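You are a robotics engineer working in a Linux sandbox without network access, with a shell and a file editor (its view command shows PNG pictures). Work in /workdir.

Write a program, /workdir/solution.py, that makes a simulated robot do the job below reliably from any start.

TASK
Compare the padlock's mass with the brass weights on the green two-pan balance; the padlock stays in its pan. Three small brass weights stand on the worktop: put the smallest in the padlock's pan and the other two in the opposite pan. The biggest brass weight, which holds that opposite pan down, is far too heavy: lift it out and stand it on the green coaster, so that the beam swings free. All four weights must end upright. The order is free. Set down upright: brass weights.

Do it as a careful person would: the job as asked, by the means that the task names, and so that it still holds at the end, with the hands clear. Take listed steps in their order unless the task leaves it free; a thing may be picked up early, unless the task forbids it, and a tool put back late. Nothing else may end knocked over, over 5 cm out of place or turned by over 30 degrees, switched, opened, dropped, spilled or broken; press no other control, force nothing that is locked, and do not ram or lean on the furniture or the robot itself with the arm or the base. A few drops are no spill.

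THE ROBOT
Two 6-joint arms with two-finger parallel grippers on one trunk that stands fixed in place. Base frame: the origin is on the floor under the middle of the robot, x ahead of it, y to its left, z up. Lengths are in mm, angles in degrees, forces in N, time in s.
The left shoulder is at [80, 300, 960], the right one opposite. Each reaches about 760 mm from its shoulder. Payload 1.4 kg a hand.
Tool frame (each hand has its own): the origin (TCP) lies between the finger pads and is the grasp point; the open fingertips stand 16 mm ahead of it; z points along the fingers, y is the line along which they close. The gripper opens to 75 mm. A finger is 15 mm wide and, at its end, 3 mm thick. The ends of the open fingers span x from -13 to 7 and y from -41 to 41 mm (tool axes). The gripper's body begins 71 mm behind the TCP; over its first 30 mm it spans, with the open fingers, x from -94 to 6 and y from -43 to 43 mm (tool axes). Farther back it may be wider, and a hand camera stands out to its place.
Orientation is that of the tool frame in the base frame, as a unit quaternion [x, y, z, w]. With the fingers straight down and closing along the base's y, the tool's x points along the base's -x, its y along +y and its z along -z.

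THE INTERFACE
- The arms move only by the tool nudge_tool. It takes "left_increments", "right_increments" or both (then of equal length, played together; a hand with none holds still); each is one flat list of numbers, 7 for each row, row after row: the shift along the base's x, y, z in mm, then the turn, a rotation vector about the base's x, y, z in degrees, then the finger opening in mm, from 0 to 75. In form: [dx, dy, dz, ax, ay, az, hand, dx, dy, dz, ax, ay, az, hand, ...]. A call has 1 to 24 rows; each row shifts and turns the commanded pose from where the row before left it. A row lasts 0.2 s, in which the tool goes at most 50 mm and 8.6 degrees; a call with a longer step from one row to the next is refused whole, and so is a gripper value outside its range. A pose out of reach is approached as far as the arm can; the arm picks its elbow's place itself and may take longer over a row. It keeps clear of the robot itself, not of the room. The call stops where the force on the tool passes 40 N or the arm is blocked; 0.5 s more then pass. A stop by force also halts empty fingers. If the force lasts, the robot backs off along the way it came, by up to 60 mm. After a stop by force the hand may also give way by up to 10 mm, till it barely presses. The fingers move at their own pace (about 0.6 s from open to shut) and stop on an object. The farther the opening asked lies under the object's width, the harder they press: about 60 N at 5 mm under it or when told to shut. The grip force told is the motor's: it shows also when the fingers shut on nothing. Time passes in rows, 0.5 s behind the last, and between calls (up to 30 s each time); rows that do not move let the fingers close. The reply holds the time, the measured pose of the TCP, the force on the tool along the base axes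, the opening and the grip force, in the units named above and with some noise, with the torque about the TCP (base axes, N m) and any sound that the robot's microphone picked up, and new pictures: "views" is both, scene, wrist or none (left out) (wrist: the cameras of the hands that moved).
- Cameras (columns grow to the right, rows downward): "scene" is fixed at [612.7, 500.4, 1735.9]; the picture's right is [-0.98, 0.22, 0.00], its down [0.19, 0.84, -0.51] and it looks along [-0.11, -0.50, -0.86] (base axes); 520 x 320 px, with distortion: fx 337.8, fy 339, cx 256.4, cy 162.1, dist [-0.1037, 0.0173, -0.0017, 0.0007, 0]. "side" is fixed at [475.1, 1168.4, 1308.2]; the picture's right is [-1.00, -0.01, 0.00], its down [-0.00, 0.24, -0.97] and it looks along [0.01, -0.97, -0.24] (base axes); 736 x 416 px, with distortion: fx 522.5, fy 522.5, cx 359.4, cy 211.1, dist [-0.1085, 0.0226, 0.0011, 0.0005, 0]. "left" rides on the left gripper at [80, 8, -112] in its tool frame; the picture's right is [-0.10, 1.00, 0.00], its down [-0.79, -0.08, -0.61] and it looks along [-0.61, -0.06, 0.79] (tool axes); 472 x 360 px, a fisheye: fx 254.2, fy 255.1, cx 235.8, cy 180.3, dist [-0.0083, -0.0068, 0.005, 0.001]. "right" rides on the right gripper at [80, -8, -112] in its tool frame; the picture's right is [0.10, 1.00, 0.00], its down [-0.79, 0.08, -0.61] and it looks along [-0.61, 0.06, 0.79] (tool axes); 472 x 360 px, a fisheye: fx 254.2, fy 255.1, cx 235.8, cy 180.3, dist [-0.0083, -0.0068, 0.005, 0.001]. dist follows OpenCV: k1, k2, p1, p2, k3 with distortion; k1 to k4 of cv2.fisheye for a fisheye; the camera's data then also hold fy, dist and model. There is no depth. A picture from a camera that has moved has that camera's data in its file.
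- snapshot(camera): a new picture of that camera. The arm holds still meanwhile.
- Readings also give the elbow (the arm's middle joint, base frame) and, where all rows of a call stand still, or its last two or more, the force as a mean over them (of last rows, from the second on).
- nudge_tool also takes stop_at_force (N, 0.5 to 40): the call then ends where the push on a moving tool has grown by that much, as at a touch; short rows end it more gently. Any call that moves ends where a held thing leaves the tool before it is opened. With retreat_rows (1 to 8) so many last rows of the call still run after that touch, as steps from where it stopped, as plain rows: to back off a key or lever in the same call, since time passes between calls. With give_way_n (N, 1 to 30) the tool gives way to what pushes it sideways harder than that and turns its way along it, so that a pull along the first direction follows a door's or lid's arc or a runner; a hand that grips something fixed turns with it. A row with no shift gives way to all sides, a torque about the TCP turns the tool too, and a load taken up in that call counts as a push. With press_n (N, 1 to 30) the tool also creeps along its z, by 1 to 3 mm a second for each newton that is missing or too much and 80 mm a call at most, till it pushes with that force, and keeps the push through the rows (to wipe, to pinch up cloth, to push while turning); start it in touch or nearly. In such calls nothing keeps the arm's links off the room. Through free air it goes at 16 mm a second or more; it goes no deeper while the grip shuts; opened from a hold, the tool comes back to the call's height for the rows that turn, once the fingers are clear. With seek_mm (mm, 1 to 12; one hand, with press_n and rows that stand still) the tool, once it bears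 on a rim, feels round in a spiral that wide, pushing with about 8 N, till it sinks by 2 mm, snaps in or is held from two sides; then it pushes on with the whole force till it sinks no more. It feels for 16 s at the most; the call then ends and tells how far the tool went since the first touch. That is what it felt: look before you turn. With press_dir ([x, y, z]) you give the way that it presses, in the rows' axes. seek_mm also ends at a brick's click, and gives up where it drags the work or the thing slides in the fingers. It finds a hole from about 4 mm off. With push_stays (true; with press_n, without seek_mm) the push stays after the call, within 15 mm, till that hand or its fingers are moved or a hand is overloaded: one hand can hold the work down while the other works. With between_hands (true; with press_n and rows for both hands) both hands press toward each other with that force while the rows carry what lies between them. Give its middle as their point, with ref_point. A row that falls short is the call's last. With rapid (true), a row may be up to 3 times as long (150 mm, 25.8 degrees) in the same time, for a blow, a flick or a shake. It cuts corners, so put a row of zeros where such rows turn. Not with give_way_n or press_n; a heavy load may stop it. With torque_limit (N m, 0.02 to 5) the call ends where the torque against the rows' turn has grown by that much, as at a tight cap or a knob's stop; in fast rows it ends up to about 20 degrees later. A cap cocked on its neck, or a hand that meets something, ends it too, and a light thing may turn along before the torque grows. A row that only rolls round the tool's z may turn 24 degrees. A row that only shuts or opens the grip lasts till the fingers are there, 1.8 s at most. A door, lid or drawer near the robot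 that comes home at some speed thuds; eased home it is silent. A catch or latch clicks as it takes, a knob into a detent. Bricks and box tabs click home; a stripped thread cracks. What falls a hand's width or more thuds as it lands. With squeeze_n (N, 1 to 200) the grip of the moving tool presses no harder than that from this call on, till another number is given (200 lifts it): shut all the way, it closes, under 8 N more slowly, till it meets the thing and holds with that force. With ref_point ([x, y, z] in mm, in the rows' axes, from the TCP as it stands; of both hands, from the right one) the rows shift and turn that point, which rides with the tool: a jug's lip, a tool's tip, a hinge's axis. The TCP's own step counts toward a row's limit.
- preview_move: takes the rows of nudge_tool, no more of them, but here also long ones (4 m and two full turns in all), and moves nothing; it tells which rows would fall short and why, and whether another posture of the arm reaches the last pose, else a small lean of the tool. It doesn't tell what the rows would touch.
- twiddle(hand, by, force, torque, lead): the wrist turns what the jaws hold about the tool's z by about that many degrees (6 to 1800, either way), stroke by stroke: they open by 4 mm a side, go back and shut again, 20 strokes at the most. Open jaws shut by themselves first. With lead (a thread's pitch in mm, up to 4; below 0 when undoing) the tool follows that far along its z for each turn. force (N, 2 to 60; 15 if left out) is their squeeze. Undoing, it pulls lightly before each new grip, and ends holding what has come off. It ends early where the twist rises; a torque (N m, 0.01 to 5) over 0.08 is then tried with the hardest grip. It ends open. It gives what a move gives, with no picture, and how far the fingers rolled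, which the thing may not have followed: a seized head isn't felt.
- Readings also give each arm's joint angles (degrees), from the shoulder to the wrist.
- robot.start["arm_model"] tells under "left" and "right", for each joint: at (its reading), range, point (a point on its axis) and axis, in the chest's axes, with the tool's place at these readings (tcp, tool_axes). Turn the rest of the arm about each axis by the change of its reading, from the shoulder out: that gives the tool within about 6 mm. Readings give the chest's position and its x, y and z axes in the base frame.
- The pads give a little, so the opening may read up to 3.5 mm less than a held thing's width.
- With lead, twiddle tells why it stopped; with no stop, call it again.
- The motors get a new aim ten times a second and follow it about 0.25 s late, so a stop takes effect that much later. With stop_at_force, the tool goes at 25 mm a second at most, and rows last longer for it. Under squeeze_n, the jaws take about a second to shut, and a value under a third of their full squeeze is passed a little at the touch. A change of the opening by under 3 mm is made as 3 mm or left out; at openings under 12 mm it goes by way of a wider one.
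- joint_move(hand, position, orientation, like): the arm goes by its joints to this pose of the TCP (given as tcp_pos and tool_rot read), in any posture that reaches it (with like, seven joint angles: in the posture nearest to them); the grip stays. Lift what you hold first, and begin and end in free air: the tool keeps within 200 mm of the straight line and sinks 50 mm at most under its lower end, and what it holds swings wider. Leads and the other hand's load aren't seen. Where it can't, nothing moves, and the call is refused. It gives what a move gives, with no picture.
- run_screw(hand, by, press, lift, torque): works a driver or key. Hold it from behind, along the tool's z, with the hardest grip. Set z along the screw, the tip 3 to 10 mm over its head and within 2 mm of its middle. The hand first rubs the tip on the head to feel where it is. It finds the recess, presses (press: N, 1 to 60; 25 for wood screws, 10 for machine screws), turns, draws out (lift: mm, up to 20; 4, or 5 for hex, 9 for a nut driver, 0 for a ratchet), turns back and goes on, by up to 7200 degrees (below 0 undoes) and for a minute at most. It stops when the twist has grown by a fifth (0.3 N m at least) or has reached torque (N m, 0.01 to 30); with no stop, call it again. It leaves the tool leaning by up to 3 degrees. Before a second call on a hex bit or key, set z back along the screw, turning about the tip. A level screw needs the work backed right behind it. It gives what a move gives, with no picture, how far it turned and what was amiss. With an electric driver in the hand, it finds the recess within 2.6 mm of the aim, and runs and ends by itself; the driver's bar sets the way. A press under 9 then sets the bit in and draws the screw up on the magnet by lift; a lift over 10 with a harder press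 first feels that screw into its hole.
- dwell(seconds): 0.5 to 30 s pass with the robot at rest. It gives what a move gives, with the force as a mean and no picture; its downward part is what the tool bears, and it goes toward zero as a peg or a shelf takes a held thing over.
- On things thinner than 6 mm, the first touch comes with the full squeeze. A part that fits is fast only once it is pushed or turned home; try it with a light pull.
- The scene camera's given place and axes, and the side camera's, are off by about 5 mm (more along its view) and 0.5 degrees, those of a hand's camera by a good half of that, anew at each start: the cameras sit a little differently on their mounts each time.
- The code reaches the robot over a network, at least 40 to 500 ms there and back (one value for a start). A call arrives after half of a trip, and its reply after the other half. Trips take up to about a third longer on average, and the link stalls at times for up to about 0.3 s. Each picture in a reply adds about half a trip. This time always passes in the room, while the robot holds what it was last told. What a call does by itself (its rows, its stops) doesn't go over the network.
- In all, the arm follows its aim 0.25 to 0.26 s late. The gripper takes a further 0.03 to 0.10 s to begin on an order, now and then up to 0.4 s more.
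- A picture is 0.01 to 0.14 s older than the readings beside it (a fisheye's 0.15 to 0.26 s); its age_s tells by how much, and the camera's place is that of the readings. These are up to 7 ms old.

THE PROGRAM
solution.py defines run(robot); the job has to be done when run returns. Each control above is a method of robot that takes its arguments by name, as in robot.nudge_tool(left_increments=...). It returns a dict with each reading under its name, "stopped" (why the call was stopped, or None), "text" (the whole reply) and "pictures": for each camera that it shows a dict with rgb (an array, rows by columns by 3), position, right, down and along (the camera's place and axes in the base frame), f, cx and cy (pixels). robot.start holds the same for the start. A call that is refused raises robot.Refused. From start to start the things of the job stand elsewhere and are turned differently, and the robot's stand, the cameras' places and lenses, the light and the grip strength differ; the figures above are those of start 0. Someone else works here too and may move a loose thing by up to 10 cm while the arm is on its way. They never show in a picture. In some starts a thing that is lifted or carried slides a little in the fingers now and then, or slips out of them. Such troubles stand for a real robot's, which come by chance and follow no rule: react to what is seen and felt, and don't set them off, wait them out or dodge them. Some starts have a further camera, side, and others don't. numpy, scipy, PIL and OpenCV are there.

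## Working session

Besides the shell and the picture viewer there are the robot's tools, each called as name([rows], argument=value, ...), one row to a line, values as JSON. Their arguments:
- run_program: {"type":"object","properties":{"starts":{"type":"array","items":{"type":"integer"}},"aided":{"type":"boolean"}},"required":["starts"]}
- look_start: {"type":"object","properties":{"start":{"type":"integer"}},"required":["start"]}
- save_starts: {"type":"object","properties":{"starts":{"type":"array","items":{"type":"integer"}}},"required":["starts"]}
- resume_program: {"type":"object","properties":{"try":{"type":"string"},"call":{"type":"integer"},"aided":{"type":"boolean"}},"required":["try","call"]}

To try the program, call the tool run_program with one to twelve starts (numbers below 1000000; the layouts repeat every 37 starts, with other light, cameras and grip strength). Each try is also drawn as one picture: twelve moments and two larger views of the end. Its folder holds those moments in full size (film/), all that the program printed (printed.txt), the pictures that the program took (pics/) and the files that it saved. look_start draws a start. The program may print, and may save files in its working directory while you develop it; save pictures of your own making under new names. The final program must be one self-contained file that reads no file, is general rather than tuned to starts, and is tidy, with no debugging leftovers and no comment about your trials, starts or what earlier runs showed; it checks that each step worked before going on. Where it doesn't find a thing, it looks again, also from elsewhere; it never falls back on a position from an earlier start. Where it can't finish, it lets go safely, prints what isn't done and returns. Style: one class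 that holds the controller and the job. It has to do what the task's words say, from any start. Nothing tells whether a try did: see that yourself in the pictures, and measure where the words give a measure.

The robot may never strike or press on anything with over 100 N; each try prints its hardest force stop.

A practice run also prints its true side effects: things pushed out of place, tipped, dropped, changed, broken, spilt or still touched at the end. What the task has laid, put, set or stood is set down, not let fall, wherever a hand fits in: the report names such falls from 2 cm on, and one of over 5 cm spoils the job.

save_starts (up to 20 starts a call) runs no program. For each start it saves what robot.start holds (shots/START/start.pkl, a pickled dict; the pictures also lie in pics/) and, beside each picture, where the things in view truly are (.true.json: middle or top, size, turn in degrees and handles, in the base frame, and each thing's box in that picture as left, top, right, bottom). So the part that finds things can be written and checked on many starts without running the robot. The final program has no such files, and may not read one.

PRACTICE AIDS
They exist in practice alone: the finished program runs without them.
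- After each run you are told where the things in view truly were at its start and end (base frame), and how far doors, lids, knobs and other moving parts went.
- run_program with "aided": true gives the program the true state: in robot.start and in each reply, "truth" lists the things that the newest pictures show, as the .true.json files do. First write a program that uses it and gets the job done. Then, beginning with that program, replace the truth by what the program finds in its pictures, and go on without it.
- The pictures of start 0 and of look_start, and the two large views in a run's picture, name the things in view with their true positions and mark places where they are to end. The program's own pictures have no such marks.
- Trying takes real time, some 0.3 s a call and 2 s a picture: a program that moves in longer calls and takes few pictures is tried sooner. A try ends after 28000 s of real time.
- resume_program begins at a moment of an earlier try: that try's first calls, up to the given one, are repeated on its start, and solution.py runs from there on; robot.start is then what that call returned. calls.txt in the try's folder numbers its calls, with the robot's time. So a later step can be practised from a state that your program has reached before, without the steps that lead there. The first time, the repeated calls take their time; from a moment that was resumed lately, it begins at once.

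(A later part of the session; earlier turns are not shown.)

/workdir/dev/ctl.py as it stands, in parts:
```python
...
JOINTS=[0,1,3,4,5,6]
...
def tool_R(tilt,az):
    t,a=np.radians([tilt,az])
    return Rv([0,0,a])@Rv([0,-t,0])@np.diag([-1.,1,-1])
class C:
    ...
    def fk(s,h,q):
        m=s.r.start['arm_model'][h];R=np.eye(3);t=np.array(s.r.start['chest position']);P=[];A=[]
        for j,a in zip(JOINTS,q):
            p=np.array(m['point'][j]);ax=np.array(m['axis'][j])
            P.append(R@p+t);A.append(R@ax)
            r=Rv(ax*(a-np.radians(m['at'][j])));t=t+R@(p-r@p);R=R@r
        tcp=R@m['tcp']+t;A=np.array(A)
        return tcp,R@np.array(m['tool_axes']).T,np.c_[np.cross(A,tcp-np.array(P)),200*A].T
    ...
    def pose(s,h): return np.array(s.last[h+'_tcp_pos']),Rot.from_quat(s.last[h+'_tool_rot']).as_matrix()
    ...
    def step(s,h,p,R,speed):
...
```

run_program(starts=[2,8,11,24,3,17], aided=true)

```text
start 2: the program ran to its end; ended at 130 s after 98 calls; force stops 0; side effects: none; picture: runs/005_start2/film.png
truly, at the start (base frame, mm): 20 g brass weight middle [554.0, 89.0, 909.0], turned -133.0 degrees; left balance pan top [680.0, 99.0, 1012.0], turned -90.0 degrees; 100 g brass weight middle [547.0, -104.0, 915.0], turned -134.0 degrees; right balance pan top [680.0, -99.0, 980.0], turned -90.0 degrees; 50 g brass weight middle [596.0, -126.0, 912.0], turned -115.0 degrees; 500 g brass weight middle [700.0, -99.0, 1006.0], turned 0.0 degrees; green coaster middle [545.0, 285.0, 902.0], turned -69.0 degrees; dishwasher start button middle [508.0, -212.0, 783.0], slid to -0.0 (shut 0.0, open 2.0); dishwasher power button middle [508.0, 126.0, 783.0], slid to -0.0 (shut 0.0, open 2.0); dishwasher program dial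 middle [499.0, 67.0, 789.0], turned to 0.0 degrees (shut 0.0, open 240.0); black patterned coffee saucer middle [713.0, 310.0, 908.0], turned 0.0 degrees; black patterned coffee cup middle [720.0, 313.0, 931.0], turned 19.0 degrees; right balance pan middle [680.0, -99.0, 982.0], turned to -9.0 degrees (shut -12.0, open 12.0); left balance pan middle [680.0, 99.0, 1013.0], turned to -9.0 degrees (shut -12.0, open 12.0); padlock middle [695.0, 96.0, 1019.0], turned 0.0 degrees; two-pan balance middle [680.0, 0.0, 967.0], turned -90.0 degrees
truly, at the end (base frame, mm): 20 g brass weight middle [554.0, 89.0, 909.0], turned -133.0 degrees; left balance pan top [680.0, 99.0, 1012.0], turned -90.0 degrees; 100 g brass weight middle [547.0, -104.0, 915.0], turned -134.0 degrees; right balance pan top [680.0, -99.0, 980.0], turned -90.0 degrees; 50 g brass weight middle [596.0, -126.0, 912.0], turned -115.0 degrees; 500 g brass weight middle [700.0, -99.0, 1006.0], turned 0.0 degrees; green coaster middle [545.0, 285.0, 902.0], turned -69.0 degrees; dishwasher start button middle [508.0, -212.0, 783.0], slid to -0.0 (shut 0.0, open 2.0); dishwasher power button middle [508.0, 126.0, 783.0], slid to -0.0 (shut 0.0, open 2.0); left balance pan middle [680.0, 99.0, 1013.0], turned to -9.0 degrees (shut -12.0, open 12.0); black patterned coffee cup middle [720.0, 313.0, 931.0], turned 19.0 degrees; right balance pan middle [680.0, -99.0, 982.0], turned to -9.0 degrees (shut -12.0, open 12.0); black patterned coffee saucer middle [713.0, 310.0, 908.0], turned 0.0 degrees; dishwasher program dial middle [499.0, 67.0, 789.0], turned to 0.0 degrees (shut 0.0, open 240.0); padlock middle [695.0, 96.0, 1019.0], turned 0.0 degrees; balance beam middle [680.0, 0.0, 965.0], turned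 to 9.0 degrees (shut -9.0, open 9.0)
truly, parts that move: dishwasher start button slides from 0 (shut) to 2 (open) mm: -0 at the start, -0 to -0 on the way, -0 at the end; dishwasher power button slides from 0 (shut) to 2 (open) mm: -0 at the start, -0 to -0 on the way, -0 at the end; dishwasher program dial turns from 0 (shut) to 240 (open) degrees: 0 at the start, 0 to 0 on the way, 0 at the end; right balance pan turns from -12 (shut) to 12 (open) degrees: -9 at the start, -9 to -9 on the way, -9 at the end; left balance pan turns from -12 (shut) to 12 (open) degrees: -9 at the start, -9 to -9 on the way, -9 at the end; balance beam turns from -9 (shut) to 9 (open) degrees: 9 at the start, 9 to 9 on the way, 9 at the end; coffee machine button slides from 0 (shut) to 3 (open) mm: -0 at the start, -0 to -0 on the way, -0 at the end
 left [-0.4  0.7 -0.2] [0.2 0.1 0.4] None
 left [-1.4 -0.1  0.1] [-0.1  0.5 -0.4] None
 left [ 1.   0.3 -0.7] [ 0.3 -0.   0.2] None
 right [-0.2 -1.3  0.4] [-0.3  0.2 -0.4] None
 right [ 0.6  0.4 -1.7] [ 0.1 -0.   0.1] None
 right [-0.3  1.   0.6] [ 0.  -0.2  0.5] None
 left [ 0.  -0.9  1.4] [-0.2 -0.7 -0.2] None
 right [0.5 0.  2.2] [-0.2 -0.4  0.3] None
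 left [ 0.9 -0.5  0.6] [ 0.2 -0.  -1.3] [ 0.1  0.8 -0.6] [-2.1 -0.6  2. ] [ 1.8  0.8 -0.8] [-1.3 -0.5  0.8] [ 0.1  0.3 -0.1] None
 left [ 1.1  0.7 -2.3] [ 0.1 -1.3 -1.8] [ 0.2  0.6 -1.3] [-0.  -0.7 -0.5] [-0.2  0.4  2.9] [-1.1 -0.3 -2.5] [-0.   0.1 -0.1] None
 left [ 0.  -0.2  2.6] [-0.2  0.   0.2] [ 0.2  0.2 -0. ] None
 left [-0.2  0.7 -3.9] [-0.1  0.3 -0. ] None
 left [ 0.4 -1.2  3.8] [-1.  -0.2 -0.9] [-1.  -0.1 -2. ] [ 2.1 -1.2  2.3] [-0.9  0.9 -1.2] [-0.8  0.6 -1. ] [ 0.2  0.3 -0.1] None
 left [ 1.6 -1.7 -0.5] [ 1.6  1.4 -0.9] [-0.5  0.9  0.7] [-1.   0.7  0.4] [ 0.3 -0.6  1.3] [ 0.2  0.5 -1. ] [ 0.2 -0.2  0.2] None
 left [-0.7  0.8  0.8] [-0.  -1.1  2. ] [-1.1  0.5 -3.1] [-1.3  0.2 -2.3] [1.7 0.5 3.4] [-0.  -1.5  2. ] [ 0.1 -0.2 -0.3] None
 left [-1.   1.4 -3.2] [-0.3  0.5  0.1] None
 left [0.4 0.9 2.2] [ 0.4 -0.4 -0. ] None
 right [ 0.7 -0.7 -1.6] [ 0.9  1.2 -0.1] [ 1.8  0.1 -0.1] [-1.3  0.8 -2.8] [ 0.  -0.3  1.1] [-0.4 -1.5  2.1] [ 0.  -0.  -0.1] None
 right [0.7 1.6 3.4] [ 0.1 -1.2 -2.3] [-1.9  0.9 -1.1] [ 1.6 -1.2  1.7] [-1.7  1.5 -5. ] [ 1.  -0.5  4. ] [ 0.1 -0.1 -0.1] None
 right [ 0.1  1.  -1.9] [-0.1 -1.  -0.4] [0.7 0.7 2.9] [-0.5 -0.7 -0.9] [0.5 0.2 1.1] [-0.5  0.1 -0.2] [-0.3  0.2 -0.3] None
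 right [ 0.1 -0.6  1.9] [ 0.3 -0.3  0.3] None
 right [ 0.4 -0.5 -0.9] [ 0.5  0.8 -0.8] [-1.6 -1.2 -1.7] [0.6 1.  2.9] [ 0.6 -0.7  1.5] [-1.4  0.6 -4.4] [-0.2  0.4  0.1] None
 right [ 0.4 -0.2  5.1] [ 0.1  0.7 -1.5] [ 0.4 -0.7  0.5] [-0.5  0.9 -2.3] [ 0.3 -1.2 -0.2] [-0.   1.6  0.9] [ 0.1 -0.   0.3] None
 right [-0.9 -1.6  0.3] [-0.5  1.9  0.2] [ 1.6 -0.6  0.9] [-1.1  0.4 -0.9] [ 0.5 -0.1  0.4] [0.4 0.  0.2] None
 right [ 2.2 -0.3 -2.2] [-0.5 -0.2 -0.3] None
 right [-0.9  1.8  2.1] [ 0.2 -0.   0.4] None

start 8: the program ran to its end; ended at 126 s after 90 calls; force stops 0; side effects: none; picture: runs/005_start8/film.png
truly, at the start (base frame, mm): 20 g brass weight middle [547.0, 64.0, 909.0], turned 46.0 degrees; left balance pan top [680.0, 49.0, 1012.0], turned -90.0 degrees; 100 g brass weight middle [510.0, -177.0, 915.0], turned -108.0 degrees; right balance pan top [680.0, -149.0, 980.0], turned -90.0 degrees; 50 g brass weight middle [580.0, -132.0, 912.0], turned 41.0 degrees; 500 g brass weight middle [700.0, -149.0, 1006.0], turned 0.0 degrees; green coaster middle [548.0, 212.0, 902.0], turned -107.0 degrees; dishwasher start button middle [508.0, -262.0, 783.0], slid to -0.0 (shut 0.0, open 2.0); dishwasher power button middle [508.0, 76.0, 783.0], slid to -0.0 (shut 0.0, open 2.0); black patterned coffee saucer middle [713.0, 260.0, 908.0], turned 0.0 degrees; dishwasher program dial middle [499.0, 17.0, 789.0], turned to 0.0 degrees (shut 0.0, open 240.0); black patterned coffee cup middle [720.0, 263.0, 931.0], turned 19.0 degrees; right balance pan middle [680.0, -149.0, 982.0], turned to -9.0 degrees (shut -12.0, open 12.0); two-pan balance middle [680.0, -50.0, 967.0], turned -90.0 degrees; balance beam middle [680.0, -50.0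, 965.0], turned to 9.0 degrees (shut -9.0, open 9.0); corner drawer middle [717.0, 492.0, 765.0], slid to 0.0 (shut 0.0, open 379.0)
truly, at the end (base frame, mm): 20 g brass weight middle [547.0, 64.0, 909.0], turned 46.0 degrees; left balance pan top [680.0, 49.0, 1012.0], turned -90.0 degrees; 100 g brass weight middle [510.0, -177.0, 915.0], turned -108.0 degrees; right balance pan top [680.0, -149.0, 980.0], turned -90.0 degrees; 50 g brass weight middle [580.0, -132.0, 912.0], turned 41.0 degrees; 500 g brass weight middle [700.0, -149.0, 1006.0], turned 0.0 degrees; green coaster middle [548.0, 212.0, 902.0], turned -107.0 degrees; dishwasher start button middle [508.0, -262.0, 783.0], slid to -0.0 (shut 0.0, open 2.0); right balance pan middle [680.0, -149.0, 982.0], turned to -9.0 degrees (shut -12.0, open 12.0); black patterned coffee cup middle [720.0, 263.0, 931.0], turned 19.0 degrees; black patterned coffee saucer middle [713.0, 260.0, 908.0], turned 0.0 degrees; dishwasher power button middle [508.0, 76.0, 783.0], slid to -0.0 (shut 0.0, open 2.0); left balance pan middle [680.0, 49.0, 1013.0], turned to -9.0 degrees (shut -12.0, open 12.0); balance beam middle [680.0, -50.0, 965.0], turned to 9.0 degrees (shut -9.0, open 9.0); padlock middle [695.0, 46.0, 1019.0], turned 0.0 degrees; dishwasher program dial middle [499.0, 17.0, 789.0], turned to 0.0 degrees (shut 0.0, open 240.0)
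truly, parts that move: dishwasher start button slides from 0 (shut) to 2 (open) mm: -0 at the start, -0 to -0 on the way, -0 at the end; dishwasher power button slides from 0 (shut) to 2 (open) mm: -0 at the start, -0 to -0 on the way, -0 at the end; dishwasher program dial turns from 0 (shut) to 240 (open) degrees: 0 at the start, 0 to 0 on the way, 0 at the end; right balance pan turns from -12 (shut) to 12 (open) degrees: -9 at the start, -9 to -9 on the way, -9 at the end; balance beam turns from -9 (shut) to 9 (open) degrees: 9 at the start, 9 to 9 on the way, 9 at the end; corner drawer slides from 0 (shut) to 379 (open) mm: 0 at the start, 0 to 0 on the way, 0 at the end; left balance pan turns from -12 (shut) to 12 (open) degrees: -9 at the start, -9 to -9 on the way, -9 at the end; coffee machine button slides from 0 (shut) to 3 (open) mm: -0 at the start, -0 to -0 on the way, -0 at the end
 left [-1.  -1.  -1.5] [-0.   0.3  0.2] None
 left [-0.1 -0.1  0. ] [ 0.1  0.1 -0.2] None
 left [-0.1  1.1  1. ] [-0.1 -0.3 -0.3] None
 right [-1.6  1.4  1.3] [ 0.  -0.1  0. ] None
 right [ 0.7 -2.  -4.9] [ 0.3  1.1 -1.2] [-0.1  0.1  0.2] None
 right [-0.2 -0.3  2.6] [ 0.2 -0.2 -0.1] None
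 left [ 0.9 -1.   1.2] [ 0.3 -0.  -0.1] None
 right [ 1.  -0.3  1.3] [-0.2 -0.   0.3] None
 left [1.3 0.5 1.1] [ 1.2  1.3 -0.1] [-1.  -0.2 -1. ] [ 0.9 -0.5  0.1] [-1.3  1.  -4.7] [ 1.3 -1.9  5.1] [-0.6 -0.6 -0. ] None
 left [-0.6  0.9 -2.7] [ 0.7 -1.1 -2.4] [-0.3  0.2 -2.2] [ 1.3 -0.5  5.5] [ 0.4 -0.4  2.8] [-0.9 -0.1 -3.3] [0.2 0.4 0.1] None
 left [-0.5 -0.8 -0.3] [ 0.6 -0.6 -4.4] [-0.1  0.9 -3.3] [-1.  -1.2  6.1] [ 0.1  0.1 -0.9] [-0.3  0.1 -1. ] [ 0.2  0.5 -0. ] None
 left [ 1.2  0.8 -1.4] [-0.2 -0.2  0.5] None
 left [-2.7 -1.3  2.2] [0.9 0.5 1.1] [-0.  -0.7  0. ] [-0.  -0.1  0. ] None
 left [-0.1  1.7 -0.2] [-1.2 -0.9 -0.2] [ 1.6  0.1 -0.3] [-0.8  0.5 -1.7] [ 0.5 -1.   0.2] [ 0.5  0.7 -0.7] [0.1 0.  0.3] None
 left [ 2.  -1.4  2.2] [-1.6 -0.2 -1.2] [ 0.1  0.9 -0.2] [-0.3 -0.7 -0.1] [-0.1  0.1 -0. ] None
 left [ 0.9  1.4 -0.3] [-0.   0.1  0. ] None
 left [-1.4 -1.2  5. ] [-0.1 -0.9 -0.4] None
 right [ 2.   1.5 -0.1] [-0.1 -1.8 -3.5] [-1.8  1.   0.9] [-0.4 -0.4  2.4] [ 0.6  0.4 -0.2] [ 0.  -0.2 -0. ] None
 right [-0.3 -0.3 -2.5] [ 0.5 -0.3 -0.6] [1.1 1.5 0.3] [-1.2 -1.6 -0.7] [-1.4  1.7 -0.3] [ 2.8 -0.2  4.2] [ 0.1 -0.6 -0.1] None
 right [-1.4 -0.  -3.4] [0.7 0.6 2.1] [ 0.4 -0.3  1.3] [-0.8  0.3 -0.3] [-0.2 -0.3 -0.2] [-0.1  0.2  0.2] None
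 right [-0.4 -0.6  0. ] [ 0.  -0.1 -0.4] None
 right [-0.5  0.5  0.9] [ 0.4 -0.3 -0.2] [-0.  -0.2 -0.3] None
 right [-0.6 -0.2  0.7] [-0.7  0.9 -0.9] [ 1.9 -0.6 -0.3] [-1.1  1.  -1.8] [ 0.3 -1.3  0.7] [-0.9  1.3  0. ] [0.  0.1 0.4] None
 right [ 0.7 -0.6 -0.2] [0.1 1.1 0.1] [ 0.3 -0.  -0.1] [ 0.1 -0.   0.3] None
 right [-0.4  0.2 -0.5] [-0.2  0.5 -0.2] None
 right [-3.1 -2.5  0.9] [-0.4 -0.2  0. ] None

start 11: the program ran to its end; ended at 173 s after 98 calls; force stops 0; side effects: none; picture: runs/005_start11/film.png
truly, at the start (base frame, mm): 20 g brass weight middle [593.0, -90.0, 909.0], turned 12.0 degrees; left balance pan top [680.0, 49.0, 1012.0], turned -90.0 degrees; 100 g brass weight middle [662.0, -275.0, 915.0], turned 167.0 degrees; right balance pan top [680.0, -149.0, 980.0], turned -90.0 degrees; 50 g brass weight middle [524.0, -194.0, 912.0], turned 172.0 degrees; 500 g brass weight middle [700.0, -149.0, 1006.0], turned 0.0 degrees; green coaster middle [583.0, 216.0, 902.0], turned 0.0 degrees; dishwasher start button middle [508.0, -262.0, 783.0], slid to -0.0 (shut 0.0, open 2.0); dishwasher power button middle [508.0, 76.0, 783.0], slid to -0.0 (shut 0.0, open 2.0); dishwasher program dial middle [499.0, 17.0, 789.0], turned to -0.0 degrees (shut 0.0, open 240.0); black patterned coffee saucer middle [713.0, 260.0, 908.0], turned 0.0 degrees; black patterned coffee cup middle [720.0, 263.0, 931.0], turned 19.0 degrees; right balance pan middle [680.0, -149.0, 982.0], turned to -9.0 degrees (shut -12.0, open 12.0); two-pan balance middle [680.0, -50.0, 967.0], turned -90.0 degrees; balance beam middle [680.0, -50.0, 965.0], turned to 9.0 degrees (shut -9.0, open 9.0); corner drawer middle [717.0, 492.0, 765.0], slid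 to 0.0 (shut 0.0, open 379.0)
truly, at the end (base frame, mm): 20 g brass weight middle [579.0, -23.0, 909.0], turned 13.0 degrees; left balance pan top [680.0, 49.0, 1012.0], turned -90.0 degrees; 100 g brass weight middle [662.0, -275.0, 915.0], turned 167.0 degrees; right balance pan top [680.0, -149.0, 980.0], turned -90.0 degrees; 50 g brass weight middle [524.0, -194.0, 912.0], turned 172.0 degrees; 500 g brass weight middle [700.0, -149.0, 1006.0], turned 0.0 degrees; green coaster middle [583.0, 216.0, 902.0], turned 0.0 degrees; dishwasher start button middle [508.0, -262.0, 783.0], slid to -0.0 (shut 0.0, open 2.0); right balance pan middle [680.0, -149.0, 982.0], turned to -9.0 degrees (shut -12.0, open 12.0); black patterned coffee cup middle [720.0, 263.0, 931.0], turned 19.0 degrees; black patterned coffee saucer middle [713.0, 260.0, 908.0], turned 0.0 degrees; dishwasher power button middle [508.0, 76.0, 783.0], slid to -0.0 (shut 0.0, open 2.0); left balance pan middle [680.0, 49.0, 1013.0], turned to -9.0 degrees (shut -12.0, open 12.0); balance beam middle [680.0, -50.0, 965.0], turned to 9.0 degrees (shut -9.0, open 9.0); two-pan balance middle [680.0, -50.0, 967.0], turned -90.0 degrees; dishwasher program dial middle [499.0, 17.0, 789.0], turned to -0.0 degrees (shut 0.0, open 240.0)
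truly, parts that move: dishwasher start button slides from 0 (shut) to 2 (open) mm: -0 at the start, -0 to -0 on the way, -0 at the end; dishwasher power button slides from 0 (shut) to 2 (open) mm: -0 at the start, -0 to -0 on the way, -0 at the end; dishwasher program dial turns from 0 (shut) to 240 (open) degrees: -0 at the start, -0 to -0 on the way, -0 at the end; right balance pan turns from -12 (shut) to 12 (open) degrees: -9 at the start, -9 to -9 on the way, -9 at the end; balance beam turns from -9 (shut) to 9 (open) degrees: 9 at the start, 9 to 9 on the way, 9 at the end; corner drawer slides from 0 (shut) to 379 (open) mm: 0 at the start, 0 to 0 on the way, 0 at the end; left balance pan turns from -12 (shut) to 12 (open) degrees: -9 at the start, -9 to -9 on the way, -9 at the end; coffee machine button slides from 0 (shut) to 3 (open) mm: -0 at the start, -0 to -0 on the way, -0 at the end
 left [ 0.1  0.9 -1.9] [0.2 0.2 0.1] None
 left [-0.8 -0.9  1.3] [-0.1 -0.  -0.1] None
 left [-0.2  0.   0.4] [-0.2  0.3 -0.1] None
 right [-1.  -0.6 -2.5] [ 0.   0.4 -0.1] None
 right [1.5 0.8 1.4] [0.1 0.1 0.1] None
 right [-1.3  0.1  0.7] [ 0.  -0.1 -0. ] None
 left [-0.8 -0.3  2.3] [ 0.3 -0.4 -0.3] None
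 right [ 1.7 -1.   0.1] [-0.3 -0.3 -0.1] None
 left [ 0.6  0.1 -1.3] [-1.2  0.2 -2.1] [ 1.2  1.2 -0.5] [ 0.2 -1.   0.2] [-0.   0.6 -2.8] [ 0.7 -0.7  3.1] [-0.  -0.4  0.1] None
 left [ 0.1  0.2 -2.1] [ 0.3 -0.8 -4.3] [1.2 1.4 3.5] [-0.9 -0.9  1.5] [-1.3  2.  -0.8] [ 1.8 -1.8  4.7] [-0.4 -0.5 -0.2] None
 left [-2.9  1.7 -2.2] [ 0.2 -1.6 -1.2] [ 1.1 -0.4 -0.4] [-1.3  0.4 -4.1] [-1.8 -0.5  3.2] [0.6 0.  2.4] [-0.1 -0.   0. ] None
 left [ 0.1 -0.6 -3.3] [ 0.2  0.2 -0.2] None
 left [ 0.4 -1.9  2.8] [ 0.9 -0.9 -4.1] [-0.   0.4 -1.2] [-1.5  0.6 -0.3] [-1.5 -0.3  2.6] [1.6 0.6 4.5] [-0.1 -0.6 -0.1] None
 left [-2.4 -0.6 -2.3] [2.8 1.  0. ] [ 0.2 -0.4 -2. ] [-0.7 -0.5 -3.8] [-1.3  1.4  3.6] [0.4 0.3 4.1] [-0.  -0.2 -0.3] None
 left [-0.2 -1.  -1.5] [ 0.4  2.2 -6.2] [-0.5 -0.7 -1.1] [ 0.4 -0.7 -2.7] [-0.5  0.8  4.8] [ 0.3 -0.9  6.4] [-0.3 -0.4 -0.1] None
 left [ 0.1  0.7 -7.1] [0.4 0.9 0.5] None
 left [-3.  -0.7  1.7] [ 0.1  0.2 -0.6] None
 right [2.8 2.4 1.6] [-1.1 -0.8 -3. ] [1.7 0.7 1.2] [-0.2 -1.2  0.8] [-1.  -0.7  2.4] [ 0.3 -0.1  0.8] [ 0.  -0.1 -0. ] None
 right [-0.5 -0.  -0.1] [0.3 0.1 0. ] None
 right [-1.   1.3  0.2] [ 0.1 -1.7  0.1] [-0.9  1.8  0.3] [ 2.  -1.   2.5] [-0.7  1.  -2.4] [-0.1 -2.2 -2.3] [-0.1  0.3 -0.3] None
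 right [ 1.   1.6 -2.2] [0.2 0.1 0.1] None
 right [-0.8 -1.5  2.6] [-0.8 -0.5  0.5] [-0.4  0.1 -3. ] [0.1 0.7 4. ] [-1.2 -1.8 -4.1] [0.1 1.7 1.2] [ 0.2 -0.1  0.5] None
 right [ 3.7 -0.4  2.9] [-1.4 -0.4 -2.2] [0.7 0.4 3.8] [-0.  -0.7 -1. ] [-0.3  0.8 -0.6] [-0.3  0.2 -1.4] [-0.1  0.  -0.2] None
 right [-1.  -1.5 -1.9] [1.2 0.3 0.7] [-0.8 -0.7 -2.1] [-1.7  0.4  0.9] [ 1.5 -0.3  1.4] [-0.6 -0.4 -3. ] [-0.2  0.6 -0.2] None
 right [0.7 0.4 2.6] [ 0.2 -0.1  0.3] None
 right [0.6 0.5 3. ] [ 0.  -0.6 -0.5] None

start 24: the program ran to its end; ended at 130 s after 99 calls; force stops 0; side effects: none; picture: runs/005_start24/film.png
truly, at the start (base frame, mm): 20 g brass weight middle [534.0, 121.0, 909.0], turned -66.0 degrees; left balance pan top [680.0, 99.0, 1012.0], turned -90.0 degrees; 100 g brass weight middle [527.0, -108.0, 915.0], turned 8.0 degrees; right balance pan top [680.0, -99.0, 980.0], turned -90.0 degrees; 50 g brass weight middle [661.0, -170.0, 912.0], turned 70.0 degrees; 500 g brass weight middle [700.0, -99.0, 1006.0], turned 0.0 degrees; green coaster middle [544.0, 248.0, 902.0], turned -107.0 degrees; dishwasher start button middle [508.0, -212.0, 783.0], slid to -0.0 (shut 0.0, open 2.0); dishwasher power button middle [508.0, 126.0, 783.0], slid to -0.0 (shut 0.0, open 2.0); dishwasher program dial middle [499.0, 67.0, 789.0], turned to 0.0 degrees (shut 0.0, open 240.0); black patterned coffee saucer middle [713.0, 310.0, 908.0], turned 0.0 degrees; black patterned coffee cup middle [720.0, 313.0, 931.0], turned 19.0 degrees; right balance pan middle [680.0, -99.0, 982.0], turned to -9.0 degrees (shut -12.0, open 12.0); left balance pan middle [680.0, 99.0, 1013.0], turned to -9.0 degrees (shut -12.0, open 12.0); padlock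 middle [695.0, 96.0, 1019.0], turned 0.0 degrees; two-pan balance middle [680.0, 0.0, 967.0], turned -90.0 degrees
truly, at the end (base frame, mm): 20 g brass weight middle [534.0, 121.0, 909.0], turned -66.0 degrees; left balance pan top [684.0, 105.0, 1012.0], turned -86.0 degrees; 100 g brass weight middle [527.0, -108.0, 915.0], turned 8.0 degrees; right balance pan top [697.0, -92.0, 980.0], turned -86.0 degrees; 50 g brass weight middle [661.0, -170.0, 912.0], turned 70.0 degrees; 500 g brass weight middle [716.0, -91.0, 1006.0], turned 4.0 degrees; green coaster middle [544.0, 248.0, 902.0], turned -107.0 degrees; dishwasher start button middle [508.0, -212.0, 783.0], slid to -0.0 (shut 0.0, open 2.0); dishwasher power button middle [508.0, 126.0, 783.0], slid to -0.0 (shut 0.0, open 2.0); black patterned coffee cup middle [720.0, 313.0, 931.0], turned 19.0 degrees; left balance pan middle [684.0, 105.0, 1013.0], turned to -9.0 degrees (shut -12.0, open 12.0); black patterned coffee saucer middle [713.0, 310.0, 908.0], turned 0.0 degrees; dishwasher program dial middle [499.0, 67.0, 789.0], turned to 0.0 degrees (shut 0.0, open 240.0); padlock middle [699.0, 103.0, 1019.0], turned 4.0 degrees; right balance pan middle [697.0, -92.0, 982.0], turned to -9.0 degrees (shut -12.0, open 12.0); balance beam middle [691.0, 6.0, 965.0], turned to 9.0 degrees (shut -9.0, open 9.0)
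truly, parts that move: dishwasher start button slides from 0 (shut) to 2 (open) mm: -0 at the start, -0 to -0 on the way, -0 at the end; dishwasher power button slides from 0 (shut) to 2 (open) mm: -0 at the start, -0 to -0 on the way, -0 at the end; dishwasher program dial turns from 0 (shut) to 240 (open) degrees: 0 at the start, 0 to 0 on the way, 0 at the end; right balance pan turns from -12 (shut) to 12 (open) degrees: -9 at the start, -9 to -9 on the way, -9 at the end; left balance pan turns from -12 (shut) to 12 (open) degrees: -9 at the start, -9 to -9 on the way, -9 at the end; balance beam turns from -9 (shut) to 9 (open) degrees: 9 at the start, 9 to 9 on the way, 9 at the end; coffee machine button slides from 0 (shut) to 3 (open) mm: -0 at the start, -0 to -0 on the way, -0 at the end; right balance pan turns from -12 (shut) to 12 (open) degrees: -9 at the start, -9 to -9 on the way, -9 at the end
 left [ 0.3 -1.   1.1] [-0.  -0.1  0.2] None
 left [-0.5  0.2 -2. ] [ 0.   0.3 -0.1] None
 left [0.9 0.2 2. ] [-0.  -0.1 -0.2] None
 right [-0.6  0.1  1.1] [ 0.  -0.1 -0.2] None
 right [-1.2 -1.1 -2.8] [ 0.   0.2 -0. ] None
 right [2.  2.8 0.9] [-0.3 -0.1  0.3] None
 left [-1.7  1.4 -1.3] [ 0.  -0.1 -0.1] None
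 right [-1.8 -0.3  0.8] [-0.1 -0.2 -0. ] None
 left [ 3.  -0.6  3.1] [-0.8 -1.2 -6.4] [-0.9  2.   6. ] [ 0.8  0.1 -0.1] [-0.2  0.7 -1.3] [ 1.4 -1.2  1.1] [-0.2 -0.3 -0.1] None
 left [-1.8  1.6 -0.3] [-1.  -0.5 -0.5] [2.1 0.8 0. ] [-0.9 -1.6 -2.7] [-0.   1.8 -2. ] [ 0.3 -1.3  1.6] [-0.1 -0.   0.2] None
 left [0.9 1.5 2.5] [-0.9 -1.5  0.9] [ 1.3  1.2 -0.6] [-1.7 -0.9 -7.5] [ 1.9 -0.1 12. ] [-1.5  0.  -5.1] [ 0.4  1.1 -0.4] None
 left [-0.2  1.4 -5.2] [-0.  -0.2  0.3] None
 left [-0.7 -1.5  1.8] [0.3 1.6 1.1] [-1.  -1.1  1.1] [ 0.3  1.3 -1.4] [ 0.1 -1.3 -0.4] [0.7 0.7 2.4] [-0.4 -0.3 -0. ] None
 left [ 0.9 -0.   0.1] [-0.4  0.3 -2.2] [-0.3  1.4 -0.2] [ 1.5 -1.3  3.1] [-0.5  0.4 -2. ] [-1.8  0.9 -2.4] [ 0.1  0.2 -0.2] None
 left [ 0.5 -0.3  1.6] [0.6 0.8 1.2] [ 1.  -1.2  1.5] [ 0.6  0.9 -0.2] [-0.3 -0.9  0. ] [-2.2  1.1 -1.8] [ 0.2  0.7 -0.2] None
 left [ 1.9 -2.4 -2.3] [ 0.2 -0.  -0. ] None
 left [-0.1  2.5  5.6] [-0.1 -0.7 -0. ] None
 right [2.5 0.5 0.7] [ 0.4 -0.4 -5.3] [ 0.5 -0.6  2.2] [-0.4  0.8  1.6] [-0.7 -1.3 -1.1] [-0.4  0.4 -0.3] [-0.1  0.   0.5] None
 right [-3.8  0.4 -0.5] [ 3.9 -0.   3. ] [-1.   0.6 -2.5] [ 0.6 -1.5 -0.2] [0.9 0.5 1.4] [-1.4 -1.1 -2.1] [-0.3  0.3 -0. ] None
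 right [1.9 1.6 1.2] [ 1.1 -0.4  1.2] [-1.5  0.6 -0.2] [ 0.1 -1.2  0.4] [-0.4  0.1  2.2] [-0.1 -0.6 -0.1] [ 0.3 -0.2 -0.1] None
 right [0.3 0.9 1.9] [-0.2  0.3  0.3] None
 right [-0.1 -0.6 -0.2] [ 0.2 -0.2 -0.4] None
 right [-2.6 -1.4  8.5] [ 0.  -2.2  4.1] [ 1.6 -3.8 -2.5] [ 1.3 -3.3 -1.6] [ 1.3 -3.  -1.7] [ 1.3 -2.8 -1.3] [-0.2 -0.2 -0.4] None
 right [-13.9  -5.7   7.5] [ 9.8 -1.7  4.8] [ 9.3 -1.6  5.5] [ 6.6 -1.1  3.5] [ 3.  -0.5  1.4] [ 0.7 -0.4 -1. ] [-0.  -0.1 -0. ] None
 right [-19.4  30.3 -29.3] [ 1.7 -0.3  1.8] [ 0.3 -0.2 -0.4] None
 right [-1.5 -2.3 -0.5] [-0.2 -0.2  0.2] None

start 3: the program ran to its end; ended at 141 s after 101 calls; force stops 0; side effects: none; picture: runs/005_start3/film.png
truly, at the start (base frame, mm): 20 g brass weight middle [516.0, -46.0, 909.0], turned 91.0 degrees; left balance pan top [680.0, 99.0, 1012.0], turned -90.0 degrees; 100 g brass weight middle [564.0, -117.0, 915.0], turned -138.0 degrees; right balance pan top [680.0, -99.0, 980.0], turned -90.0 degrees; 50 g brass weight middle [555.0, -38.0, 912.0], turned -126.0 degrees; 500 g brass weight middle [700.0, -99.0, 1006.0], turned 0.0 degrees; green coaster middle [548.0, 198.0, 902.0], turned -89.0 degrees; dishwasher start button middle [508.0, -212.0, 783.0], slid to -0.0 (shut 0.0, open 2.0); dishwasher power button middle [508.0, 126.0, 783.0], slid to -0.0 (shut 0.0, open 2.0); dishwasher program dial middle [499.0, 67.0, 789.0], turned to 0.0 degrees (shut 0.0, open 240.0); black patterned coffee saucer middle [713.0, 310.0, 908.0], turned 0.0 degrees; black patterned coffee cup middle [720.0, 313.0, 931.0], turned 19.0 degrees; right balance pan middle [680.0, -99.0, 982.0], turned to -9.0 degrees (shut -12.0, open 12.0); left balance pan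 middle [680.0, 99.0, 1013.0], turned to -9.0 degrees (shut -12.0, open 12.0); padlock middle [695.0, 96.0, 1019.0], turned 0.0 degrees; two-pan balance middle [680.0, 0.0, 967.0], turned -90.0 degrees
truly, at the end (base frame, mm): 20 g brass weight middle [510.0, 37.0, 909.0], turned 90.0 degrees; left balance pan top [680.0, 99.0, 1012.0], turned -90.0 degrees; 100 g brass weight middle [564.0, -117.0, 915.0], turned -138.0 degrees; right balance pan top [680.0, -99.0, 980.0], turned -90.0 degrees; 50 g brass weight middle [555.0, -38.0, 912.0], turned -126.0 degrees; 500 g brass weight middle [700.0, -99.0, 1006.0], turned 0.0 degrees; green coaster middle [548.0, 198.0, 902.0], turned -89.0 degrees; dishwasher start button middle [508.0, -212.0, 783.0], slid to -0.0 (shut 0.0, open 2.0); dishwasher power button middle [508.0, 126.0, 783.0], slid to -0.0 (shut 0.0, open 2.0); black patterned coffee cup middle [720.0, 313.0, 931.0], turned 19.0 degrees; left balance pan middle [680.0, 99.0, 1013.0], turned to -9.0 degrees (shut -12.0, open 12.0); black patterned coffee saucer middle [713.0, 310.0, 908.0], turned 0.0 degrees; right balance pan middle [680.0, -99.0, 982.0], turned to -9.0 degrees (shut -12.0, open 12.0); dishwasher program dial middle [499.0, 67.0, 789.0], turned to 0.0 degrees (shut 0.0, open 240.0); padlock middle [695.0, 97.0, 1019.0], turned 0.0 degrees; balance beam middle [680.0, 0.0, 965.0], turned to 9.0 degrees (shut -9.0, open 9.0)
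truly, parts that move: dishwasher start button slides from 0 (shut) to 2 (open) mm: -0 at the start, -0 to -0 on the way, -0 at the end; dishwasher power button slides from 0 (shut) to 2 (open) mm: -0 at the start, -0 to -0 on the way, -0 at the end; dishwasher program dial turns from 0 (shut) to 240 (open) degrees: 0 at the start, 0 to 0 on the way, 0 at the end; right balance pan turns from -12 (shut) to 12 (open) degrees: -9 at the start, -9 to -9 on the way, -9 at the end; left balance pan turns from -12 (shut) to 12 (open) degrees: -9 at the start, -9 to -9 on the way, -9 at the end; balance beam turns from -9 (shut) to 9 (open) degrees: 9 at the start, 9 to 9 on the way, 9 at the end; coffee machine button slides from 0 (shut) to 3 (open) mm: -0 at the start, -0 to -0 on the way, -0 at the end
 left [-1.2  0.6 -0.1] [-0.1  0.5  0.1] None
 left [2.  0.8 0.2] [ 0.1 -0.4  0.1] None
 left [-0.4 -0.8  0.9] [-0.  -0.  -0.5] None
 right [ 0.1  0.4 -0.4] [ 0.2  0.1 -0.1] None
 right [-0.9  0.  -1.4] [-0.3  0.2 -0.1] None
 right [-0.8 -0.8  1.1] [ 0.2 -0.3  0.5] None
 left [-0.1  0.3  1.2] [ 0.1 -0.3  0. ] None
 right [ 0.6 -0.3  0.7] [ 0. -0.  0.] None
 left [ 2.7 -2.1  0.1] [ 0.9  0.1 -1.2] [-3.1 -0.  -2.6] [ 1.8  1.  -0.1] [-2.1 -0.6 -2.5] [1.  1.3 7.6] [-0.1 -1.  -0. ] None
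 left [-1.7 -1.3 -1.9] [ 2.3  0.7 -0.4] [-0.1 -1.7 -2.7] [ 0.5  2.2 -2.1] [-1.1 -1.5  2. ] [-2.3  1.  -0.9] [-0.2  0.5 -0. ] None
 left [ 1.9 -0.4  2.4] [ -0.2  -0.6 -10.9] [ 0.7  1.  11.8] [-1.8 -1.5 -5.8] [2.5 1.4 3. ] [-0.6 -1.6  1.4] [-0.3  0.3  0.2] None
 left [-1.6  1.  -6.9] [ 0.4  0.7 -0.4] None
 left [ 2.8 -0.4  4.8] [-1.7  0.7 -3.6] [2.  0.7 3.3] [-0.6 -1.9 -2.4] [ 0.9  1.8 -0.4] [-0.8 -2.9  1.3] [-0.5  0.1 -0.6] None
 left [-0.6  2.5 -1.1] [-0.3 -2.   0.5] [ 0.2  2.3 -1.2] [-2.1 -0.7 -2.5] [3.3 0.9 0.9] [-2.7 -0.5 -3. ] [0.1 0.7 0.1] None
 left [ 3.3 -0.5  5.4] [-3.1  1.6 -6.2] [ 3.3 -0.5  3.8] [-0.6 -1.4 -2.7] [-0.   1.6  0.2] [-0.9 -1.4  0.9] [-0.2 -0.1  0.1] None
 left [-1.   1.9 -4. ] [ 0.6  0.8 -0.1] None
 left [ 1.9 -1.4  7.2] [ 0.1 -1.4 -0.4] None
 right [ 0.9  2.4 -0.3] [ 1.4 -0.2 -1.5] [-0.5 -1.8  0.7] [ 0.9 -0.6  2.2] [-0.8  2.3 -1.5] [ 0.5 -2.2  0.5] [-0.4 -0.2 -0.6] None
 right [-1.1  0.9 -1. ] [ 0.2 -0.8 -0.3] [-1.1  1.2 -0.6] [-0.5  0.1 -0.1] [-0.5  0.  -0.2] None
 right [2.1 0.7 1. ] [-0.   1.1  0.4] [-1.2 -0.4 -1.6] [0.7 0.7 4.8] [ 1.5 -0.8  2.3] [-2.1  0.3 -4.6] [-0.1  0.8  0.4] None
 right [2.9 0.4 2.8] [-0.2 -0.8 -0.2] None
 right [-3.4  0.4 -1.6] [ 2.1 -1.4  1.2] [-1.3  0.3 -3.4] [ 0.4 -0.4  2. ] [0.3 1.1 1.4] [ 0.1 -0.6 -1. ] [-0.1  0.1 -0.1] None
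 right [-0.7  0.5 -0.5] [ 0.6 -0.8 -0.8] [-0.2 -0.4 -2.5] [ 0.5 -0.5  0.4] [1.  1.1 3.1] [ 0.8 -0.6  0.7] [-0.  -0.2  0.1] None
 right [-1.9  0.8 -2. ] [ 1.6 -0.6  1.6] [-2.   1.7 -3.5] [ 1.6 -1.5  1.2] [0.5 0.5 1.2] [-0.6 -0.3 -1.9] [0.2 0.1 0.4] None
 right [-0.4  0.5  2.2] [-0.   0.1 -0. ] None
 right [-1.1  1.7 -1.4] [0.  0.1 0.3] None

start 17: the program ran to its end; ended at 111 s after 76 calls; force stops 0; side effects: none; picture: runs/005_start17/film.png
truly, at the start (base frame, mm): 20 g brass weight middle [498.0, -64.0, 909.0], turned 144.0 degrees; left balance pan top [680.0, 49.0, 1012.0], turned -90.0 degrees; 100 g brass weight middle [568.0, -244.0, 915.0], turned 55.0 degrees; right balance pan top [680.0, -149.0, 980.0], turned -90.0 degrees; 50 g brass weight middle [574.0, -92.0, 912.0], turned 179.0 degrees; 500 g brass weight middle [700.0, -149.0, 1006.0], turned 0.0 degrees; green coaster middle [569.0, 253.0, 902.0], turned -53.0 degrees; dishwasher start button middle [508.0, -262.0, 783.0], slid to -0.0 (shut 0.0, open 2.0); dishwasher power button middle [508.0, 76.0, 783.0], slid to -0.0 (shut 0.0, open 2.0); black patterned coffee saucer middle [713.0, 260.0, 908.0], turned 0.0 degrees; dishwasher program dial middle [499.0, 17.0, 789.0], turned to -0.0 degrees (shut 0.0, open 240.0); black patterned coffee cup middle [720.0, 263.0, 931.0], turned 19.0 degrees; right balance pan middle [680.0, -149.0, 982.0], turned to -9.0 degrees (shut -12.0, open 12.0); two-pan balance middle [680.0, -50.0, 967.0], turned -90.0 degrees; balance beam middle [680.0, -50.0, 965.0], turned to 9.0 degrees (shut -9.0, open 9.0); corner drawer middle [717.0, 492.0, 765.0], slid to 0.0 (shut 0.0, open 379.0)
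truly, at the end (base frame, mm): 20 g brass weight middle [498.0, -64.0, 909.0], turned 144.0 degrees; left balance pan top [680.0, 49.0, 1012.0], turned -90.0 degrees; 100 g brass weight middle [568.0, -244.0, 915.0], turned 55.0 degrees; right balance pan top [680.0, -149.0, 980.0], turned -90.0 degrees; 50 g brass weight middle [574.0, -92.0, 912.0], turned 179.0 degrees; 500 g brass weight middle [700.0, -149.0, 1006.0], turned 0.0 degrees; green coaster middle [569.0, 253.0, 902.0], turned -53.0 degrees; dishwasher start button middle [508.0, -262.0, 783.0], slid to -0.0 (shut 0.0, open 2.0); right balance pan middle [680.0, -149.0, 982.0], turned to -9.0 degrees (shut -12.0, open 12.0); black patterned coffee cup middle [720.0, 263.0, 931.0], turned 19.0 degrees; black patterned coffee saucer middle [713.0, 260.0, 908.0], turned 0.0 degrees; dishwasher power button middle [508.0, 76.0, 783.0], slid to -0.0 (shut 0.0, open 2.0); left balance pan middle [680.0, 49.0, 1013.0], turned to -9.0 degrees (shut -12.0, open 12.0); balance beam middle [680.0, -50.0, 965.0], turned to 9.0 degrees (shut -9.0, open 9.0); dishwasher program dial middle [499.0, 17.0, 789.0], turned to -0.0 degrees (shut 0.0, open 240.0); padlock middle [695.0, 46.0, 1019.0], turned 0.0 degrees
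truly, parts that move: dishwasher start button slides from 0 (shut) to 2 (open) mm: -0 at the start, -0 to -0 on the way, -0 at the end; dishwasher power button slides from 0 (shut) to 2 (open) mm: -0 at the start, -0 to -0 on the way, -0 at the end; dishwasher program dial turns from 0 (shut) to 240 (open) degrees: -0 at the start, -0 to -0 on the way, -0 at the end; right balance pan turns from -12 (shut) to 12 (open) degrees: -9 at the start, -9 to -9 on the way, -9 at the end; balance beam turns from -9 (shut) to 9 (open) degrees: 9 at the start, 9 to 9 on the way, 9 at the end; corner drawer slides from 0 (shut) to 379 (open) mm: 0 at the start, 0 to 0 on the way, 0 at the end; left balance pan turns from -12 (shut) to 12 (open) degrees: -9 at the start, -9 to -9 on the way, -9 at the end; coffee machine button slides from 0 (shut) to 3 (open) mm: -0 at the start, -0 to -0 on the way, -0 at the end
 left [-1.3 -0.5 -0.5] [-0.1  0.5 -0.2] None
 left [1.6 0.7 0.4] [ 0.  -0.4  0.4] None
 left [ 0.  -0.2 -0.4] [-0.2 -0.1 -0.2] None
 right [-0.7 -1.1 -0.8] [-0.2  0.5 -0.1] None
 right [1.2 0.6 0.4] [ 0.3 -0.2  0. ] None
 right [ 0.  -0.3  0.8] [-0.2 -0.4  0.1] None
 left [ 0.3 -0.1  1.4] [-0.1 -0.2 -0.4] None
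 right [-0.2  1.   0. ] [-0.   0.1  0.1] None
 left [ 1.6 -0.6  1. ] [-0.5  1.5 -9. ] [-1.9 -1.3  5.4] [1.2 1.7 1.1] [-0.6 -2.   0. ] [ 2.4  0.9 -0.8] [ 0.1 -0.3  0.3] None
 left [-2.8 -0.5  1.2] [0.6 1.2 2.5] [ 0.3 -0.5 -2. ] [ 0.8 -0.1 -1.1] [ 0.1 -1.6 -1. ] [ 1.1  1.  -0.4] [-0.   0.1  0. ] None
 left [-1.5  0.3  1.4] [0.1 0.8 2.1] [-0.9 -1.2 -1.4] [ 1.7  0.6 -1. ] [-0.7 -1.8 -3.8] [ 1.5  2.2 -1.3] [0.1 0.1 0.2] None
 left [-2.4 -1.3 -0.4] [0.1 0.5 0. ] None
 left [-0.4  1.1  1.4] [0.3 0.  0.7] [0.2 0.2 0.4] None
 left [ 0.5 -0.4  0.6] [-0.6  0.5  0. ] [-0.   0.1 -0.1] None
 left [ 1.6 -1.3  2.5] [-1.8  0.9 -3.1] [ 2.  -0.4  1.1] [-0.5  0.  -4. ] [0.2 0.2 1.1] [-0.1 -1.2 -0.3] [-0.1 -0.2 -0.1] None
 left [-0.2  1.8 -0.2] [0.2 0.2 0.1] None
 left [-0.5 -2.4  4.9] [-0.4 -0.9 -0.5] None
 right [ 1.9 -0.2 -0.6] [1.2 0.8 0.1] [-0.6 -0.5  0.2] [ 0.1 -0.6  0.7] [0.3 1.  0.5] [-0.4 -0.3 -0.4] [-0.2  0.1  0. ] None
 right [0.5 0.2 0.2] [ 0.2  0.1 -0.2] None
 right [ 0.2  0.5 -0.2] [-0.1  0.2  0.2] None
 right [-0.5 -1.8 -2.2] [ 0.1 -0.3 -0.5] None
 right [0.6 0.1 2.2] [ 0.4 -0.8 -0.9] [-0.3  0.7 -0.2] [-0.3 -0.1  0.3] None
 right [-0.8 -0.3 -0.8] [ 0.3 -0.   0. ] [-0.4  0.1 -0.1] None
 right [ 0.7 -0.7  1.5] [-0.7  1.  -0.4] [ 0.1 -1.  -0.3] [-0.   0.8  0.1] [0.2 0.1 0.2] None
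 right [-0.8 -1.2 -2.7] [-0.3  0.4 -0.3] None
 right [0.1 1.3 0.8] [ 0.4 -0.3  0.5] None
```

```bash
cd /workdir
python3 - <<'E'
import pickle,glob,numpy as np
np.set_printoptions(precision=2,suppress=True,linewidth=170)
for f in sorted(glob.glob('runs/005*/log.pkl')):
    L=[l[1] for l in pickle.load(open(f,'rb')) if l[0]=='step']
    for h in('left','right'):
        M=[l for l in L if l['h']==h];out=[]
        for j in range(6):
            rev=[];same=[];big=[]
            for a,b in zip(M,M[1:]):
                d=b['d'][j];e=b['e'][j]*np.sign(d);pd=a['d'][j]+a['e'][j]
                if b['i']>0 and abs(d)>.15 and abs(pd)>.15: (rev if d*pd<0 else same).append(e)
                if b['i']==0 and abs(d)>2 and abs(pd)>.15 and d*pd<0: big.append(e)
            F=lambda v:'%5.2f~%.2f'%(np.mean(v),np.std(v)) if len(v)>1 else '    -     '
            out.append(F(rev)+'|'+F(big))
        print(f[9:16],h[0],'  '.join(out[:5]))
E
```

```text
start11 l  0.12~0.08|-0.06~0.13  -0.26~0.48|-0.10~0.52   0.24~1.00| 0.12~0.82   0.20~0.58| 0.01~0.44   0.14~0.22|    -     
start11 r  0.13~0.03| 0.05~0.09   0.02~0.23| 0.31~0.23   0.06~0.17| 0.36~0.60   0.26~0.27|-0.18~0.27   0.28~0.22|    -     
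start17 l  0.15~0.06| 0.13~0.01  -0.25~0.04|-0.13~0.34   0.21~0.43| 0.33~0.07   0.31~0.32| 0.38~0.22   0.21~0.23|    -     
start17 r  0.09~0.04|-0.10~0.07  -0.14~0.19| 0.14~0.20   0.01~0.32|-0.13~0.78   0.18~0.16|-0.21~0.48   0.14~0.24|    -     
start2/ l  0.13~0.08| 0.02~0.14  -0.15~0.08| 0.09~0.22   0.18~0.26| 0.25~0.36   0.27~0.36|-0.23~0.29   0.19~0.23|    -     
start2/ r  0.10~0.02|-0.08~0.04  -0.20~0.10| 0.18~0.16   0.15~0.36| 0.05~0.31   0.30~0.30|-0.06~0.37   0.26~0.25|    -     
start24 l  0.16~0.07| 0.27~0.23  -0.07~0.24| 0.20~0.25   0.13~0.52| 0.12~0.57   0.06~0.41|-0.24~0.33   0.22~0.17|    -     
start24 r  0.09~0.05|-0.07~0.09  -0.20~0.12|-0.24~0.43   0.12~0.39| 0.26~0.88   0.09~1.07| 0.24~0.67   0.07~0.33|    -     
start3/ l  0.11~0.02|-0.01~0.14  -0.29~0.14| 0.03~0.12   0.30~0.55| 0.26~0.41   0.17~0.28| 0.40~0.46   0.25~0.19| 0.15~0.04
start3/ r  0.12~0.07| 0.04~0.25  -0.12~0.03| 0.20~0.41   0.14~0.36| 0.26~0.60   0.14~0.31|-0.05~0.48   0.34~0.26|    -     
start8/ l  0.11~0.05|-0.24~0.08  -0.12~0.15| 0.14~0.12   0.22~0.57| 0.30~0.23   0.25~0.33| 0.24~0.19   0.03~0.11|    -     
start8/ r  0.12~0.06| 0.12~0.10  -0.10~0.08| 0.13~0.19   0.06~0.29|-0.01~0.56  -0.01~0.29|-0.11~0.31   0.25~0.14|    -     
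```

```bash
cd /workdir; cat > dev/e4.py <<'E'
def fine(s,h,p,mode):
    a,b=s.pose(h);e=p-a;q=np.radians(s.last[h+'_joint angles'])[JOINTS];J=s.fk(h,q)[2][:3]
    if mode=='A': row=[*e,0,0,0]
    else:
        W=np.array([1,1,1,1,1,0.]) if mode in 'BD' else np.array([1,.6,.6,2,2,0.])
        if mode in 'CE':
            d=W**2*(J.T@np.linalg.solve((J*W**2)@J.T,e));W=W*np.where(d*s.lag[h]<0,.5,1)
        d=W**2*(J.T@np.linalg.solve((J*W**2)@J.T+100*np.eye(3),e))
        P=np.radians([.1,.55,.3,.2,.15,0])
        lag0=np.clip(s.lag[h],-P,P)
        lag=np.clip(lag0+(3 if mode in 'BC' else 1.)*d,-P,P)
        dd=s.fk(h,q)[2]@(d+lag-lag0);row=[*dd[:3],*np.degrees(dd[3:]/200)];s.lag[h]=lag
    row=[float(v)/2 for v in row]
    s.last=s.r.nudge_tool(**{h+'_increments':(row+[s.w[h]])*2+[0,0,0,0,0,0,s.w[h]]})
def run(robot):
    global PLAY
    PLAY=np.radians([.15,.55,.35,.28,.22,.25])
    b=C(robot);rng=np.random.default_rng(0)
    for h,sg in(('left',1),('right',-1)):
        b.step(h,np.array([400,300*sg,975.]),tool_R(15,0),25)
        b.step(h,np.array([520,200*sg,1060.]),tool_R(50,-15*sg),25)
        res={m:[] for m in 'ABCDE'}
        for k in range(30):
            m='ABCDE'[k%5]
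            p=np.array([600,130*sg,1075.])+rng.uniform(-15,15,3)
            b.step(h,p,tool_R(58,-18*sg),25);E=[np.linalg.norm(b.pose(h)[0]-p)]
            for i in range(4):
                if E[-1]>.7: fine(b,h,p,m)
                E.append(np.linalg.norm(b.pose(h)[0]-p))
            res[m].append(E)
        for m in res: print(h,m,np.sqrt(np.mean(np.square(res[m]),0)).round(1))
        b.step(h,np.array([400,280*sg,1050.]),tool_R(35,0),25)
E
cat dev/ctl.py dev/e4.py > solution.py
```

```text
(no output)
```

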